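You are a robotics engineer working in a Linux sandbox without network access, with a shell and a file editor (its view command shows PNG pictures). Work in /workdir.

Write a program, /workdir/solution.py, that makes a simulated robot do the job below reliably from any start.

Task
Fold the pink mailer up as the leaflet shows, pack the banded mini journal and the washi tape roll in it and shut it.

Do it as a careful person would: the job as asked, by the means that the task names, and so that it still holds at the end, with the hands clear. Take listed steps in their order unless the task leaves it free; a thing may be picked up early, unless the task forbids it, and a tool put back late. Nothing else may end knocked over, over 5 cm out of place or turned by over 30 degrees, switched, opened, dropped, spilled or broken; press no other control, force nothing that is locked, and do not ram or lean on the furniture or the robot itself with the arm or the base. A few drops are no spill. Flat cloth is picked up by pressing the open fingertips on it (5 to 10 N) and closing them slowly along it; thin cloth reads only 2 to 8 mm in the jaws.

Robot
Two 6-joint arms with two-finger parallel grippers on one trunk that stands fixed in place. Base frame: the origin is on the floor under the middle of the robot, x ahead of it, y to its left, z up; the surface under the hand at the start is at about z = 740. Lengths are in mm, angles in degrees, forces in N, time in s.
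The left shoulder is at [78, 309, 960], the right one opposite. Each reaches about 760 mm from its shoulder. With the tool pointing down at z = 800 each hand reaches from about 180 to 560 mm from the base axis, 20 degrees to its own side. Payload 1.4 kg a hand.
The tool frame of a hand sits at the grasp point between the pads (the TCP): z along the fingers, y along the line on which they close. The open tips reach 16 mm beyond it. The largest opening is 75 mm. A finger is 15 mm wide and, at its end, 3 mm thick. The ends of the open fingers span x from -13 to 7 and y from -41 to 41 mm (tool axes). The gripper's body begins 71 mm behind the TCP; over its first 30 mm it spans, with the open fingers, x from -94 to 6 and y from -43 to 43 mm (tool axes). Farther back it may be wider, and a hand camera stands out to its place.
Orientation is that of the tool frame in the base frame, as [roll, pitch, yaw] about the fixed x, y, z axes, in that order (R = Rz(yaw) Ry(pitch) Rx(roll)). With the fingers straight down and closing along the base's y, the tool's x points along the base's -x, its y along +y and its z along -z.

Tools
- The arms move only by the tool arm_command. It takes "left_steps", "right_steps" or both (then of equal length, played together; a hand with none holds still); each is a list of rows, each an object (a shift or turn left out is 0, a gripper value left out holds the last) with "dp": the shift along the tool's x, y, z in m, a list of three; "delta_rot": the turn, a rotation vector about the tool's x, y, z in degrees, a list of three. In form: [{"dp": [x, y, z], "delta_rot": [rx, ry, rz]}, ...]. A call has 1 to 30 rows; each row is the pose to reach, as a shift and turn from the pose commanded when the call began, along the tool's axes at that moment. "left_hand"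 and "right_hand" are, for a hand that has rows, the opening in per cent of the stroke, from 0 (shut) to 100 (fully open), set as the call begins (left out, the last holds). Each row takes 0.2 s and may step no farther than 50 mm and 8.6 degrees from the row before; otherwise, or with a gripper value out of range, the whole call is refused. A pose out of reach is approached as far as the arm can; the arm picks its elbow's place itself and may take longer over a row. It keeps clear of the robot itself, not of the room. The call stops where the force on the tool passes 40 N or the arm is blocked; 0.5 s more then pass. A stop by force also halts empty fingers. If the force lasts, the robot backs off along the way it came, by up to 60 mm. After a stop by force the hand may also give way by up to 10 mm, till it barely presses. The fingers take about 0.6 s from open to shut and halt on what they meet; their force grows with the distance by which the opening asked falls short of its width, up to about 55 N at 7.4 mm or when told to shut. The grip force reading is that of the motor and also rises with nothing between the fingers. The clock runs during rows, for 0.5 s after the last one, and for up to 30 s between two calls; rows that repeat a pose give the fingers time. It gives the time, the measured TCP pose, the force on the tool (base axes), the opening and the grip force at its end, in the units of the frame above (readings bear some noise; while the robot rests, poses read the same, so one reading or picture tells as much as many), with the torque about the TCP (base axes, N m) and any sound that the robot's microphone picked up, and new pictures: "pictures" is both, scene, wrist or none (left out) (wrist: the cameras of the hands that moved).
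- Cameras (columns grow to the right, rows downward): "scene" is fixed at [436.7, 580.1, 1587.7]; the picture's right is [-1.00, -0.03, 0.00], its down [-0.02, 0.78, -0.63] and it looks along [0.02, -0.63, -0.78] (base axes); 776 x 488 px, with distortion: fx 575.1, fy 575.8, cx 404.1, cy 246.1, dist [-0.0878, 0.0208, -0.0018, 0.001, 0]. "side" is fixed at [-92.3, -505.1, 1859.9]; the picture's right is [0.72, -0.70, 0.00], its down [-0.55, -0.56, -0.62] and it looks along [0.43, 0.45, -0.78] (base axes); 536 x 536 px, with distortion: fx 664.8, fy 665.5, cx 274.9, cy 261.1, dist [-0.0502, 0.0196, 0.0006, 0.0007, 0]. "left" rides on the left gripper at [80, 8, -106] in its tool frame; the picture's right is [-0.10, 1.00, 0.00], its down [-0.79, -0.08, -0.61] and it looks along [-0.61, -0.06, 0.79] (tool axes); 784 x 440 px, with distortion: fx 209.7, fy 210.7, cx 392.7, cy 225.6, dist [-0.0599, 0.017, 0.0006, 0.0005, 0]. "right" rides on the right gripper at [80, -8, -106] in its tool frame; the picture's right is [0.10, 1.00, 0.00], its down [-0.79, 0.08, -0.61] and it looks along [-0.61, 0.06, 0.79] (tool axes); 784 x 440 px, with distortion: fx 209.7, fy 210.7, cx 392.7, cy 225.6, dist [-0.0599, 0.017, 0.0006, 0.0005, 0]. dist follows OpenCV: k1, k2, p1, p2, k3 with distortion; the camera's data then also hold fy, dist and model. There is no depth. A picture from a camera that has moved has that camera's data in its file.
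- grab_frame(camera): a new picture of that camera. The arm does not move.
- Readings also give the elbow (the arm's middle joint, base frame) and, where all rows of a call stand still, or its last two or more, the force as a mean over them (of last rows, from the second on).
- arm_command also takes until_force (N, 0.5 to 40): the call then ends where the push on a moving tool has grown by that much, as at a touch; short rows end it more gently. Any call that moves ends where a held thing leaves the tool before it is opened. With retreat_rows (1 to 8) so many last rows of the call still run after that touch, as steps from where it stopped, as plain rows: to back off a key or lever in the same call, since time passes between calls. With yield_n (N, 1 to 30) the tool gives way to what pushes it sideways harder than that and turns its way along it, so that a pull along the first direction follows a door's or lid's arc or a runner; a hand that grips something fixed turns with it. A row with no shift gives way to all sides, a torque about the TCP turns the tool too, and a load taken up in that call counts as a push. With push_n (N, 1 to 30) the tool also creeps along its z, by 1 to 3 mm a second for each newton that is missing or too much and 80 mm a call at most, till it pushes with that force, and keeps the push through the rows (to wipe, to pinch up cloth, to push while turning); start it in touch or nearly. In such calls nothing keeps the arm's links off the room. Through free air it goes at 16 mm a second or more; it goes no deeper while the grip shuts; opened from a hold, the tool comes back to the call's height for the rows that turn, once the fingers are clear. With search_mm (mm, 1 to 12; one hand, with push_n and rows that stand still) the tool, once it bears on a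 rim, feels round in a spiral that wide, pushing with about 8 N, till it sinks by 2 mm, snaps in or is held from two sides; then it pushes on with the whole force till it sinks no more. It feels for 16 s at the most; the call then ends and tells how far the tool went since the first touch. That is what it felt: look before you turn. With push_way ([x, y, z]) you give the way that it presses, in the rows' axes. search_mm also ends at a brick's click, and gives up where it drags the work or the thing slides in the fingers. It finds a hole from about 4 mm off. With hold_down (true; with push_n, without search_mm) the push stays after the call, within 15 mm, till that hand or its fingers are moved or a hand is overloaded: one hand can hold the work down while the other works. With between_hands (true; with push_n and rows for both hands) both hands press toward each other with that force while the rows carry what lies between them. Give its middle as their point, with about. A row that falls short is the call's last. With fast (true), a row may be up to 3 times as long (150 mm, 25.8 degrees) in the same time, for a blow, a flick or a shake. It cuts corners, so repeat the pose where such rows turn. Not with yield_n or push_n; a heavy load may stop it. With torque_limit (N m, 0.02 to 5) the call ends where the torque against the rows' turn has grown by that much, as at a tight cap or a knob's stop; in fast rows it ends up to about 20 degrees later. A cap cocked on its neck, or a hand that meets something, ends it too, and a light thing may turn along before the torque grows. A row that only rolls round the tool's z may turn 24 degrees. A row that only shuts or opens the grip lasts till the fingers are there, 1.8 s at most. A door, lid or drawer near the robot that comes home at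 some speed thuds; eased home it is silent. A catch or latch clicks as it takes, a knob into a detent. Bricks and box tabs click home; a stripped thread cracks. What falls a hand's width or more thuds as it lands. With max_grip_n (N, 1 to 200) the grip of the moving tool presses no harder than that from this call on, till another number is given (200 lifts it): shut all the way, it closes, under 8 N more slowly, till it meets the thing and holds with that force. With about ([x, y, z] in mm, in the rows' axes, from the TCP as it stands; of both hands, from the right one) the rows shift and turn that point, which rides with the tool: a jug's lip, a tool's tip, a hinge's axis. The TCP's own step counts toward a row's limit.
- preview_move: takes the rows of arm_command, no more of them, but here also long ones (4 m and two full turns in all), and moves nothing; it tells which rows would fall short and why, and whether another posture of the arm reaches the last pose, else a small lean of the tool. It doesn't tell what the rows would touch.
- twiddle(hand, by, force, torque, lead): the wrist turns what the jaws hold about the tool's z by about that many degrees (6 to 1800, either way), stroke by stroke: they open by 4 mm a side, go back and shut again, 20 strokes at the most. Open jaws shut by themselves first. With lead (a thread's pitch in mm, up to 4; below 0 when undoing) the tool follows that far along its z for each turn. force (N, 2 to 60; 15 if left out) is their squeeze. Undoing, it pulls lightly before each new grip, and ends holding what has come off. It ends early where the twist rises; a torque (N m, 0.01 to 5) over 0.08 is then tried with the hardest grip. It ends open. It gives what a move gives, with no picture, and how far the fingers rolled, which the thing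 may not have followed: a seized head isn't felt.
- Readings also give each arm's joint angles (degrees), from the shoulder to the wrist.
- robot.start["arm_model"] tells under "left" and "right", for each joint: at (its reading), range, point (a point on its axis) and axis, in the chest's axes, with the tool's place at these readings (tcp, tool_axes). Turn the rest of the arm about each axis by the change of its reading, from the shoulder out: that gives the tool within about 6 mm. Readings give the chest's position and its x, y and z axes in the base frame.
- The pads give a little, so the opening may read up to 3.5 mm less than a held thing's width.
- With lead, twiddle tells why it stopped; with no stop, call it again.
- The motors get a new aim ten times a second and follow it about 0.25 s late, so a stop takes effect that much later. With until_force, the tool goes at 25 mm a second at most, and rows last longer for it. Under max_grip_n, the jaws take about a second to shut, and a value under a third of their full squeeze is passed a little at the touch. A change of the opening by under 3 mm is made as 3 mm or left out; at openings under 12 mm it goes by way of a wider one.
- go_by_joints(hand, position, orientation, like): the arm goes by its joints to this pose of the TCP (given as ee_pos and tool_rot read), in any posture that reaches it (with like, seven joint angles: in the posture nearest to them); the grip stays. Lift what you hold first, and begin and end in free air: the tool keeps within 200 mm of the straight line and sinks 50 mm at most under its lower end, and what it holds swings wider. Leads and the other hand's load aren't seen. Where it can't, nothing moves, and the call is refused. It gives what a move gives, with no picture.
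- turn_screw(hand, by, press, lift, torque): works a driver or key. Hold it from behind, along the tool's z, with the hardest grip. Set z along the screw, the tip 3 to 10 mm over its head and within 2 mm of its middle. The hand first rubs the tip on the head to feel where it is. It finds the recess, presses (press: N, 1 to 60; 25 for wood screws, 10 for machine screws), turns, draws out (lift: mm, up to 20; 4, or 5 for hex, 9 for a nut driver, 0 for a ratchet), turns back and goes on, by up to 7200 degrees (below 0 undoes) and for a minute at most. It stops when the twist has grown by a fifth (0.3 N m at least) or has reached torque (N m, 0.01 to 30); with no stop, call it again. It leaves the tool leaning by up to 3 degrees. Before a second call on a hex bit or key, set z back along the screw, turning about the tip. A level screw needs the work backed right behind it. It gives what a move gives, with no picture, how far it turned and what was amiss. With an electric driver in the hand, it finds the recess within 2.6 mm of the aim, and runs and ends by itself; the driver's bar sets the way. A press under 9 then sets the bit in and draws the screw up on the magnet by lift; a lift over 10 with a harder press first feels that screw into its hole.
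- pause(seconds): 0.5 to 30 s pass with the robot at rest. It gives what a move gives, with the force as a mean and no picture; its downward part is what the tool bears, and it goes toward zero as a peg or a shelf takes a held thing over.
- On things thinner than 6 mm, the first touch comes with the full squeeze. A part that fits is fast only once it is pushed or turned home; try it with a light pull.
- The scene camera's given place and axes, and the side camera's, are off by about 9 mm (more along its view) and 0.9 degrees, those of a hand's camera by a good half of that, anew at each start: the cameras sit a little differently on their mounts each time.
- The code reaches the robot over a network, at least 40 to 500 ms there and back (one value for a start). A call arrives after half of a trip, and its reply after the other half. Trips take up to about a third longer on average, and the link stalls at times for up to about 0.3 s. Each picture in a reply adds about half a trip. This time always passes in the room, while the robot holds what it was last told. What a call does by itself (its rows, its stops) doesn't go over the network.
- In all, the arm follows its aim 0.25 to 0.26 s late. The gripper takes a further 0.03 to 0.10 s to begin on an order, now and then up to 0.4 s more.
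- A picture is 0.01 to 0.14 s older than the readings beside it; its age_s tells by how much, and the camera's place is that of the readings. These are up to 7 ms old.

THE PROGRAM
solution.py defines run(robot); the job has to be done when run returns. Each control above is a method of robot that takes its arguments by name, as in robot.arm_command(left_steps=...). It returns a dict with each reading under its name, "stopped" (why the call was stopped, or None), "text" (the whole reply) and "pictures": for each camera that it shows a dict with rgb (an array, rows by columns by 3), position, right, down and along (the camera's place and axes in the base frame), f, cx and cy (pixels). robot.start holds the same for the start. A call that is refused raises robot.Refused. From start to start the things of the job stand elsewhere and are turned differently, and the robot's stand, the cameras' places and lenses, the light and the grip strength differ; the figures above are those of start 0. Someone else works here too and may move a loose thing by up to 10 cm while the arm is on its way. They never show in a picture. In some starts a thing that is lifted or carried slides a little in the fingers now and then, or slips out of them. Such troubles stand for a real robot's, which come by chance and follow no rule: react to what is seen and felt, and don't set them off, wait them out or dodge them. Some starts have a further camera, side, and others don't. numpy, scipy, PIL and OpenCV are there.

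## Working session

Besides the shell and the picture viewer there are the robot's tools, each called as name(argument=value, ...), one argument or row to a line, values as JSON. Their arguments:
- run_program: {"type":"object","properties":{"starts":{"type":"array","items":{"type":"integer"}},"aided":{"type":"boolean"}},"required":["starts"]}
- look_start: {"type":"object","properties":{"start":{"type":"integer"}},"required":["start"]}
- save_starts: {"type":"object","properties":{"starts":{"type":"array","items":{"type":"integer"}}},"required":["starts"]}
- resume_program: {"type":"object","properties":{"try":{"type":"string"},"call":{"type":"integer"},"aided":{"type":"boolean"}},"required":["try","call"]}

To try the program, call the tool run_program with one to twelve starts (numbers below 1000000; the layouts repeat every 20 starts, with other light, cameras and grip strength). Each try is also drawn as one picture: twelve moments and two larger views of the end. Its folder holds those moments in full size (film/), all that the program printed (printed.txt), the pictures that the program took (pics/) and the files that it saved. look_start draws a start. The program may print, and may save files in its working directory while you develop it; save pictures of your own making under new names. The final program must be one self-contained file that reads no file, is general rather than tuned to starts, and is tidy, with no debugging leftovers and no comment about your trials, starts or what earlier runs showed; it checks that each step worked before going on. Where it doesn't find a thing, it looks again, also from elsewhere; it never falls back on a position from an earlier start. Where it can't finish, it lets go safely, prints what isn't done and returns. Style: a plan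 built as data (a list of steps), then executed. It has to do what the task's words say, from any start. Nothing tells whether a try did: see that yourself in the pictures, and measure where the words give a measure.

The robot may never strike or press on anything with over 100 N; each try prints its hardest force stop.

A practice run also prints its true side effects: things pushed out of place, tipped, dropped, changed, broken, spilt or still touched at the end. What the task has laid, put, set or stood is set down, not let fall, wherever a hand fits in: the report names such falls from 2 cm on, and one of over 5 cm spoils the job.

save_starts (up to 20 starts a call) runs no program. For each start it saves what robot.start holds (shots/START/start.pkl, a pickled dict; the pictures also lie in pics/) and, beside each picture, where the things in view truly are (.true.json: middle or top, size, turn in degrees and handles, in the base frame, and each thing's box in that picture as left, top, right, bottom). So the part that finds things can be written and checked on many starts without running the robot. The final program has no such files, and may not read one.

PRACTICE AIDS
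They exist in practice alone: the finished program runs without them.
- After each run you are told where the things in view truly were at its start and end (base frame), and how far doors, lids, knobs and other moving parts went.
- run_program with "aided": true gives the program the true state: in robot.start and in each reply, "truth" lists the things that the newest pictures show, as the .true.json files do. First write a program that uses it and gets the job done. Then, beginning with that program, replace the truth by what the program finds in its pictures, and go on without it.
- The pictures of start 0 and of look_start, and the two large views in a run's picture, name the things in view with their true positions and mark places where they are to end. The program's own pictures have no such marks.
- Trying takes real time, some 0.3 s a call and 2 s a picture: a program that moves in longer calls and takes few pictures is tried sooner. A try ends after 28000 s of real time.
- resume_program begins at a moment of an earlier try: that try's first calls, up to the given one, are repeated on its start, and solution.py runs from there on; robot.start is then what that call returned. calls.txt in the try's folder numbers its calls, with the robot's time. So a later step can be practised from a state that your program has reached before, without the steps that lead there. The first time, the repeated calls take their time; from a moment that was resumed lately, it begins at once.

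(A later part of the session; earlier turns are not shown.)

```bash
cd /workdir; ls; wc -l src/*.py e20.py; cat mk.sh
```

```text
D2.pkl
a2.py
a2b.py
a3.py
box.py
common.py
e.py
e1.py
e10.py
e11.py
e12.py
e13.py
e14.py
e15.py
e16.py
e17.py
e18.py
e19.py
e2.py
e20.py
e3.py
e4.py
e5.py
e6.py
e7.py
e8.py
e9.py
explib.py
feas.py
feas2.py
g1.py
geo.py
guardS.pkl
kin.py
lay.py
lib0.py
mk.sh
mont.py
opt.py
pics
prof.py
rect.py
runs
s1.py
s10.py
s11.py
s12.py
s13.py
s14.py
s15.py
s16.py
s17.py
s18.py
s19.py
s2.py
s20.py
s3.py
s4.py
s5.py
s6.py
s7.py
s8.py
s9.py
scan.py
shots
solution.py
src
start0
t1.py
t2.py
t3.py
t4.py
v
vis0.py
xl.py
  317 src/a_core.py
  119 src/b_model.py
  245 src/d_skills.py
   71 src/dev.py
   19 src/old_nick.py
   44 src/old_pry.py
  212 src/old_skills4.py
   27 e20.py
 1054 total
#!/bin/sh
cd /workdir; cat src/a_core.py src/b_model.py src/d_skills.py src/dev.py $1 > solution.py; python3 -c "import solution"
```

```bash
cd /workdir; cat src/a_core.py src/b_model.py
```

```text
import cv2
import numpy as np
from scipy.spatial import cKDTree
from scipy.spatial.transform import Rotation

TABLE = 740.0
HANDS = ('left', 'right')
SIDE = {'left': -1, 'right': 1}


class Trouble(Exception):
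    """A step did not go as it should."""


# ---------------------------------------------------------------- frames

def rot(x=0.0, y=0.0, z=0.0):
    """Rigid motion that turns by a rotation vector in degrees."""
    T = np.eye(4)
    T[:3, :3] = cv2.Rodrigues(np.radians([x, y, z]))[0]
    return T


def shift(x=0.0, y=0.0, z=0.0):
    T = np.eye(4)
    T[:3, 3] = x, y, z
    return T


def turn_of(T):
    return np.degrees(Rotation.from_matrix(T[..., :3, :3]).as_rotvec())


def nudged(T, step):
    """T shifted by step[:3] and turned about its own origin by step[3:], both along the outer axes."""
    return shift(*(T[:3, 3] + step[:3])) @ rot(*step[3:]) @ shift(*-T[:3, 3]) @ T


def gap(A, B):
    """The step that nudges A onto B."""
    return np.r_[B[:3, 3] - A[:3, 3], turn_of(B[:3, :3] @ A[:3, :3].T)]


def apply(T, points):
    return np.asarray(points, float) @ T[:3, :3].T + T[:3, 3]


def on_table(x, y, yaw):
    return shift(x, y, TABLE) @ rot(z=yaw)


def place_of(T):
    return np.array([T[0, 3], T[1, 3], np.degrees(np.arctan2(T[1, 0], T[0, 0]))])


def sin(degrees):
    return np.sin(np.radians(degrees))


def cos(degrees):
    return np.cos(np.radians(degrees))


inv = np.linalg.inv


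# ---------------------------------------------------------------- the arms

DOWN = np.diag([-1.0, 1, -1, 1])
JOINT_LOW = np.array([-148, -88, 2, -88, 2, -118.0])
JOINT_HIGH = np.array([173, 118, 175, 88, 178, 118.0])
JOINT_REST = np.array([0, 0, 90, 90, 90, 0.0])
STIFFNESS = np.array([80, 80, 80, 10, 10, 10.0]) * 1000
PIVOTS = np.array([[60, 0, 919.1], [80, 0, 960], [80, 0, 1224], [325, 0, 1284], [325, 0, 1210], [325, 0, 1210]])
TCP_AT_REST = np.array([281, 0, 1043.7])
WRIST = np.array([-44, 0, -166.3])
TIP = np.array([7.0, 0, 16])
BEAM = np.array([[-100, -400, 805], [160, 400, 890]])
STROKE = 75.0


def forward(hand, q):
    """Tool pose at joint angles q, with each joint's pivot and axis."""
    s = -SIDE[hand]
    axes = np.array([[0, 0, -s], [0, 1, 0], [0, 1, 0], [0, 1, 0], [s, 0, 0], [0, 0, s]], float)
    T, pivots, turned = np.eye(4), [], []
    for pivot, axis, angle in zip(PIVOTS + [0, 300 * s, 0], axes, q - JOINT_REST):
        pivots.append(apply(T, pivot))
        turned.append(T[:3, :3] @ axis)
        T = T @ shift(*pivot) @ rot(*axis * angle) @ shift(*-pivot)
    return T @ shift(*TCP_AT_REST + [0, 300 * s, 0]) @ DOWN, np.array(pivots), np.array(turned)


def inverse(hand, T):
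    """Joint angles for tool poses T, and the reach that the arm has to spare there."""
    s = -SIDE[hand]
    R = T[..., :3, :3]
    wrist = T[..., :3, 3] + R @ WRIST - [60, 300 * s, 960]
    swing = np.arctan2(wrist[..., 1], wrist[..., 0])
    c, n = np.cos(swing)[..., None], np.sin(swing)[..., None]
    Q = R @ DOWN[:3, :3]
    out, across = c * Q[..., 0, :] + n * Q[..., 1, :], c * Q[..., 1, :] - n * Q[..., 0, :]
    pitch = np.arctan2(out[..., 2], Q[..., 2, 2])
    x = np.hypot(wrist[..., 0], wrist[..., 1]) - 20 + 74 * np.sin(pitch)
    z = wrist[..., 2] + 74 * np.cos(pitch)
    upper, fore, span = 264, np.hypot(245, 60), np.hypot(x, z)
    bend = np.arccos(np.clip((span ** 2 - upper ** 2 - fore ** 2) / (2 * upper * fore), -1, 1))
    shoulder = np.arctan2(x, z) - np.arctan2(fore * np.sin(bend), upper + fore * np.cos(bend))
    elbow = bend + np.arctan2(60, 245)
    q = [-s * swing, shoulder, elbow, pitch - shoulder - elbow + np.pi,
         np.pi / 2 - s * np.arcsin(np.clip(across[..., 2], -1, 1)), s * np.arctan2(across[..., 0], across[..., 1])]
    return np.degrees(np.stack(q, -1)), upper + fore - span


def hand_shape(width):
    """The gripper, its camera and the wrist as balls (x, y, z, radius) in the tool frame."""
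    balls = []
    for z, back, thick in ((14, -2, 3), (7, -11, 4), (0, -20, 5), (-11, -35, 8), (-22, -50, 12), (-33, -98, 15), (-48, -98, 20)):
        r = thick / 2
        for x in np.linspace(back + r, 7 - r, 2 + int((7 - back) / 12)):
            balls += [(x, s * (width / 2 + r), z - r + 2, r) for s in (-1, 1)]
    balls += [(x, y, -86, 16) for x in np.linspace(-80, -8, 4) for y in np.linspace(-29, 29, 4)]
    balls += [(x, 0, -120, 8) for x in (5, 20, 35, 50, 65)]
    return np.array(balls + [(86, 0, -118, 19), (-44, 0, -125, 34), (-44, 0, -166, 42)])


def arm_shape(hand, q, width):
    T, pivots, axes = forward(hand, q)
    balls = hand_shape(width)
    balls[:, :3] = apply(T, balls[:, :3])
    motor = [np.r_[pivots[4] + axes[4] * -SIDE[hand] * k, 36] for k in (35, 65)]
    forearm = [np.r_[pivots[3] + (pivots[2] - pivots[3]) * k, 40] for k in np.linspace(0, 1, 6)]
    return np.vstack([balls, motor, forearm])


def off_beam(points):
    return np.linalg.norm(np.maximum(0, np.maximum(BEAM[0] - points, points - BEAM[1])), axis=-1)


def leeway(hand, poses):
    """How easily an arm takes all these poses, in degrees or the like; below zero it can't."""
    poses = np.asarray(poses)
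    q, spare = inverse(hand, poses)
    balls = hand_shape(40)[-25:]
    points = np.einsum('...ij,kj->...ki', poses[..., :3, :3], balls[:, :3]) + poses[..., None, :3, 3]
    return min((q - JOINT_LOW).min(), (JOINT_HIGH - q).min(), spare.min() / 2, (off_beam(points) - balls[:, 3]).min() / 3)


class Arm:
    """What is known of one arm: its calibration, its last command and its last readings."""

    def __init__(self, hand, reply):
        self.hand = hand
        self.zero = np.zeros(6)
        self.eye = np.eye(4)
        self.lag = np.zeros(6)
        self.read(reply)
        self.forget()
        self.command[:3, :3] = DOWN[:3, :3]

    def read(self, reply):
        self.reading = shift(*reply[self.hand + '_ee_pos'])
        self.reading[:3, :3] = Rotation.from_euler('xyz', reply[self.hand + '_tool_rot'], degrees=True).as_matrix()
        self.q = inverse(self.hand, self.reading)[0]
        self.width = reply[self.hand + '_width']
        self.force = np.array(reply[self.hand + '_contact_force'])
        self.torque = np.array(reply[self.hand + '_torque']) * 1000

    def forget(self):
        """Take the place where the arm stands as its command."""
        self.command, self.aim, self.push = self.reading.copy(), self.pose, np.zeros(6)

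    @property
    def pose(self):
        return forward(self.hand, self.q + self.zero)[0]

    def order(self, aim, push):
        """The command under which the soft joints hold the tool at aim while it exerts the wrench push."""
        q = inverse(self.hand, aim)[0]
        _, pivots, axes = forward(self.hand, q)
        torques = np.sum(axes * (np.cross(aim[:3, 3] - pivots, push[:3]) + push[3:]), 1)
        q = q + np.degrees(torques / STIFFNESS) - self.zero + self.lag
        return forward(self.hand, np.clip(q, JOINT_LOW, JOINT_HIGH))[0]


def pushing(T, force, at=TIP):
    """A waypoint where the tool exerts force (base axes) at its point at."""
    force = np.asarray(force, float)
    return T, np.r_[force, np.cross(T[:3, :3] @ at, force)]


class Rig:
    """Moves the two arms in true base coordinates."""

    def __init__(self, robot):
        self.robot = robot
        self.reply = robot.start
        self.arms = {hand: Arm(hand, robot.start) for hand in HANDS}

    def __getitem__(self, hand):
        return self.arms[hand]

    def take(self, reply):
        self.reply = reply
        for arm in self.arms.values():
            arm.read(reply)

    def wait(self, seconds):
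        self.take(self.robot.pause(seconds=seconds))

    def rows(self, paths, speed, spin):
        """Cut the paths, which have equally many waypoints, into rows (command, aim, push) that keep time."""
        rows = {hand: [(self[hand].command, self[hand].aim, self[hand].push)] for hand in paths}
        for points in zip(*paths.values()):
            legs, count = {}, 1
            for hand, point in zip(paths, points):
                command, aim, push = rows[hand][-1]
                goal, wrench = point if isinstance(point, tuple) else (point, np.zeros(6))
                step, pace = gap(aim, goal), gap(command, self[hand].order(goal, wrench))
                count = max(np.linalg.norm(step[:3]) / (0.2 * speed), np.linalg.norm(step[3:]) / (0.2 * spin),
                            np.linalg.norm(pace[:3]) / min(40, 8 + 0.2 * speed), np.linalg.norm(pace[3:]) / 7, count)
                legs[hand] = aim, step, push, wrench, gap(self[hand].order(aim, push), command)
            for k in np.linspace(0, 1, int(np.ceil(count)) + 1)[1:]:
                for hand, (aim, step, push, wrench, slack) in legs.items():
                    T, w = nudged(aim, step * k), push + (wrench - push) * k
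                    rows[hand].append((nudged(self[hand].order(T, w), slack * (1 - k)), T, w))
        return {hand: part[1:] for hand, part in rows.items()}

    def move(self, paths, speed=100, spin=30, dwell=0, width=None, **options):
        """Follow waypoints {hand: [pose or pushing(...)]} in straight lines; True if nothing stopped the arms."""
        longest = max(map(len, paths.values()))
        rows = self.rows({hand: path + path[-1:] * (longest - len(path)) for hand, path in paths.items()}, speed, spin)
        count = max(map(len, rows.values()))
        for hand, part in rows.items():
            rows[hand] = part + part[-1:] * dwell
            if width is not None:
                options[hand + '_hand'] = float(np.clip(width / STROKE * 100, 0, 100))
        for first in range(0, count + dwell, 30):
            for hand, part in rows.items():
                steps = [inv(self[hand].command) @ row[0] for row in part[first:first + 30]]
                options[hand + '_steps'] = [{'dp': (D[:3, 3] / 1000).tolist(), 'delta_rot': turn_of(D).tolist()} for D in steps]
            self.take(self.robot.arm_command(**options))
            for hand, part in rows.items():
                self[hand].command, self[hand].aim, self[hand].push = part[first:first + 30][-1]
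            if self.reply['stopped'] or 'out of reach' in self.reply['text']:
                for hand in (HANDS if self.reply['stopped'] else rows):
                    self[hand].forget()
                return False
        return True

    def learn_lag(self, hand, gain=0.8):
        arm = self[hand]
        miss = inverse(hand, arm.aim)[0] - arm.zero - arm.q
        arm.lag = np.clip(arm.lag + gain * miss, -5, 5)
        return np.linalg.norm(apply(arm.pose, TIP) - apply(arm.aim, TIP))

    def settle(self, hand, within=1.5):
        """In free air, bring the fingertips to where they are aimed."""
        for _ in range(3):
            if self.learn_lag(hand) < within:
                break
            self.move({hand: [self[hand].aim]})

    def clearance(self, hand, path, things):
        """The least room that the arm has at each of the joint angles in path."""
        other = self['left' if hand == 'right' else 'right']
        far = arm_shape(other.hand, other.q + other.zero, other.width)
        tree, room = cKDTree(things), []
        for q in path:
            balls = arm_shape(hand, q, self[hand].width)
            at, radius = balls[:, :3], balls[:, 3]
            between = np.linalg.norm(at[:, None] - far[:, :3], axis=2) - far[:, 3] - 15
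            nearest = np.min([tree.query(at)[0], at[:, 2] - TABLE - 12, off_beam(at), between.min(1)], 0)
            room.append((nearest - radius).min())
        return np.array(room)

    def route(self, hand, goal, things):
        """Joint angles along a way to goal that keeps clear of things, the beam and the other arm."""
        start = self[hand].aim
        ends = [inverse(hand, T)[0] for T in (start, goal)]
        wanted = min(15, self.clearance(hand, ends, things).min() - 1)
        out = -SIDE[hand]
        detours = [(0, 0, 0), (0, 0, 35), (0, 50 * out, 35), (0, 0, 80), (0, 90 * out, 60), (30, 0, 140), (-50, 60 * out, 120),
                   (20, 140 * out, 120), (0, 60 * out, 220)]
        choices = sorted(((a, b) for a in detours for b in detours), key=lambda c: np.abs(c).sum())
        best = None
        for a, b in choices:
            vias = [shift(*a) @ start, shift(*b) @ goal]
            if any(leeway(hand, [T]) < 0 for T, d in zip(vias, (a, b)) if any(d)):
                continue
            knots = [ends[0]] + [inverse(hand, T)[0] for T in vias] + [ends[1]]
            path = [q for p, r in zip(knots, knots[1:]) for q in np.linspace(p, r, 1 + int(np.ceil(np.abs(r - p).max() / 4)))[1:]]
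            path = path or ends[1:]
            room = self.clearance(hand, path, things).min()
            if best is None or room > best[0]:
                best = room, path
            if room >= wanted:
                break
        return best[1]

    def travel(self, goals, things, width=None):
        """Take the hands through free air to the poses {hand: pose}."""
        paths = {}
        for hand, goal in goals.items():
            if leeway(hand, [goal]) < -4:
                raise Trouble('the %s hand cannot reach its place' % hand)
            path = [forward(hand, q)[0] for q in self.route(hand, goal, things)]
            paths[hand], last = [], self[hand].aim
            for T, following in zip(path, path[1:] + [None]):
                step = None if following is None else gap(last, following)
                if step is None or np.linalg.norm(step[:3]) > 38 or np.linalg.norm(step[3:]) > 7:
                    paths[hand].append(T)
                    last = T
        if not self.move(paths, speed=200, spin=36, width=width):
            raise Trouble('an arm was stopped on its way')
        for hand in goals:
            self.learn_lag(hand)


# ---------------------------------------------------------------- the mailer
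# Its frame: origin in the middle of the floor, x to the right, y toward the lid.
# A panel's frame: x along its crease, y away from it, z out of its inner face.

CARD = 2.1


def crease(x, y, heading):
    return shift(x, y) @ rot(z=heading - 90)


def mirrored(half):
    return half + [(-x, y) for x, y in half[::-1]]


def panel_table():
    """name: (parent, crease in the parent's frame, outline)"""
    ear = [(3.5, 0), (3.5, 45), (6.5, 48), (39.5, 48), (54.5, 22), (56, 0)]
    wing = [(3.5, 0), (6.5, 13), (16.5, 28), (32.5, 41), (45.5, 49.5), (75.5, 49.5), (92.5, 0)]
    table = {
        'floor': (None, shift(z=CARD / 2), mirrored([(88.3, -51.5), (88.3, 51.5)])),
        'front': ('floor', crease(0, -51.5, -90), mirrored([(85, 0), (85, 57.5), (10, 57.5), (7, 50.5), (2, 47.7)])),
        'back': ('floor', crease(0, 51.5, 90), mirrored([(85, 0), (85, 58)])),
        'lid': ('back', crease(0, 58, 90), mirrored([(77, 0), (77, 100)])),
        'flap': ('lid', crease(0, 100, 90), mirrored([(73, 0), (73, 31.5), (70.3, 41.5), (63, 48.8), (53, 51.5)]))}
    for side, s in SIDE.items():
        out = 90 - 90 * s
        table.update({
            side + ' front ear': ('front', crease(-85 * s, 0, 180 - out), [(s * x, y) for x, y in ear]),
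            side + ' back ear': ('back', crease(85 * s, 0, out), [(-s * x, y) for x, y in ear]),
            side + ' wing': ('lid', crease(77 * s, 0, out), [(-s * x, y) for x, y in wing]),
            side + ' outer': ('floor', crease(88.3 * s, 0, out), mirrored([(53, 0), (53, 57.9)])),
            side + ' top': (side + ' outer', crease(0, 57.9, 90), mirrored([(49, 0), (49, 6.9)])),
            side + ' inner': (side + ' top', crease(0, 6.9, 90), mirrored([(49, 0), (45.5, 56.9), (8.5, 56.9), (8.5, 59.9)]))})
    return table


PANELS = panel_table()
CREASES = [name for name in PANELS if name != 'floor']


def dots_on(outline, step=7):
    outline = np.array(outline, np.float32)
    grid = np.mgrid[-90:91:step, -52:101:step].reshape(2, -1).T
    inside = [p for p in grid if cv2.pointPolygonTest(outline, (float(p[0]), float(p[1])), False) > 0]
    rim = [p for a, b in zip(outline, np.roll(outline, 1, 0)) for p in np.linspace(a, b, 2 + int(np.linalg.norm(b - a) / step))]
    dots = np.array(inside + rim)
    return np.c_[dots, np.zeros(len(dots))]


CORNERS = {name: np.c_[outline, np.zeros(len(outline))] for name, (_, _, outline) in PANELS.items()}
DOTS = {name: dots_on(outline) for name, (_, _, outline) in PANELS.items()}


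class Mailer:
    """Where the mailer lies and how far each crease is folded."""

    def __init__(self, frame, angles=None):
        self.frame = frame
        self.angles = dict(angles or dict.fromkeys(CREASES, 0.0))

    def folded(self, changes):
        return Mailer(self.frame, {**self.angles, **changes})

    def placed(self, x, y, yaw, pitch=0, roll=0, lift=0):
        """The same mailer at a stance: its lowest corner is lift above the table."""
        box = Mailer(rot(z=yaw) @ rot(y=roll) @ rot(x=pitch), self.angles)
        box.frame = shift(x, y, TABLE + CARD / 2 + lift - box.corners()[:, 2].min()) @ box.frame
        return box

    def stance(self):
        pitch, roll, yaw = Rotation.from_matrix(self.frame[:3, :3]).as_euler('xyz', degrees=True)
        return np.array([*self.frame[:2, 3], yaw, pitch, roll, self.corners()[:, 2].min() - TABLE - CARD / 2])

    def toward(self, other, share):
        angles = {name: angle + share * (other.angles[name] - angle) for name, angle in self.angles.items()}
        return Mailer(self.frame, angles).placed(*self.stance() + share * (other.stance() - self.stance()))

    def hinge(self, name):
        """The frame that a panel would have with its own crease flat."""
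        parent, place, _ = PANELS[name]
        return (self.frame if parent is None else self.panel(parent)) @ place

    def panel(self, name):
        return self.hinge(name) @ rot(x=self.angles.get(name, 0))

    def panels(self):
        frames = {None: self.frame}
        for name, (parent, place, _) in PANELS.items():
            frames[name] = frames[parent] @ place @ rot(x=self.angles.get(name, 0))
        return frames

    def dots(self, table=DOTS):
        frames = self.panels()
        return np.vstack([apply(frames[name], table[name]) for name in PANELS])

    def corners(self):
        return self.dots(CORNERS)


def upright(angle, lean, camera):
    """Tool turn in a crease's frame: the fingers lie in the plane at angle about the crease, the wrist
    leans toward the camera's side by lean, and that side is +x or -x."""
    T = np.eye(4)
    T[:3, 2] = -camera * sin(lean), -cos(lean), 0
    T[:3, 0] = camera * cos(lean), -sin(lean), 0
    T[:3, 1] = np.cross(T[:3, 2], T[:3, 0])
    return rot(x=angle) @ T


def tip_at(point, turn, across=0.0):
    """Tool pose with a fingertip, across off the tool's middle, at point."""
    return shift(*point) @ turn @ shift(*-(TIP + [0, across, 0]))


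def polar(along, radius, angle):
    return np.array([along, radius * cos(angle), radius * sin(angle)])
```

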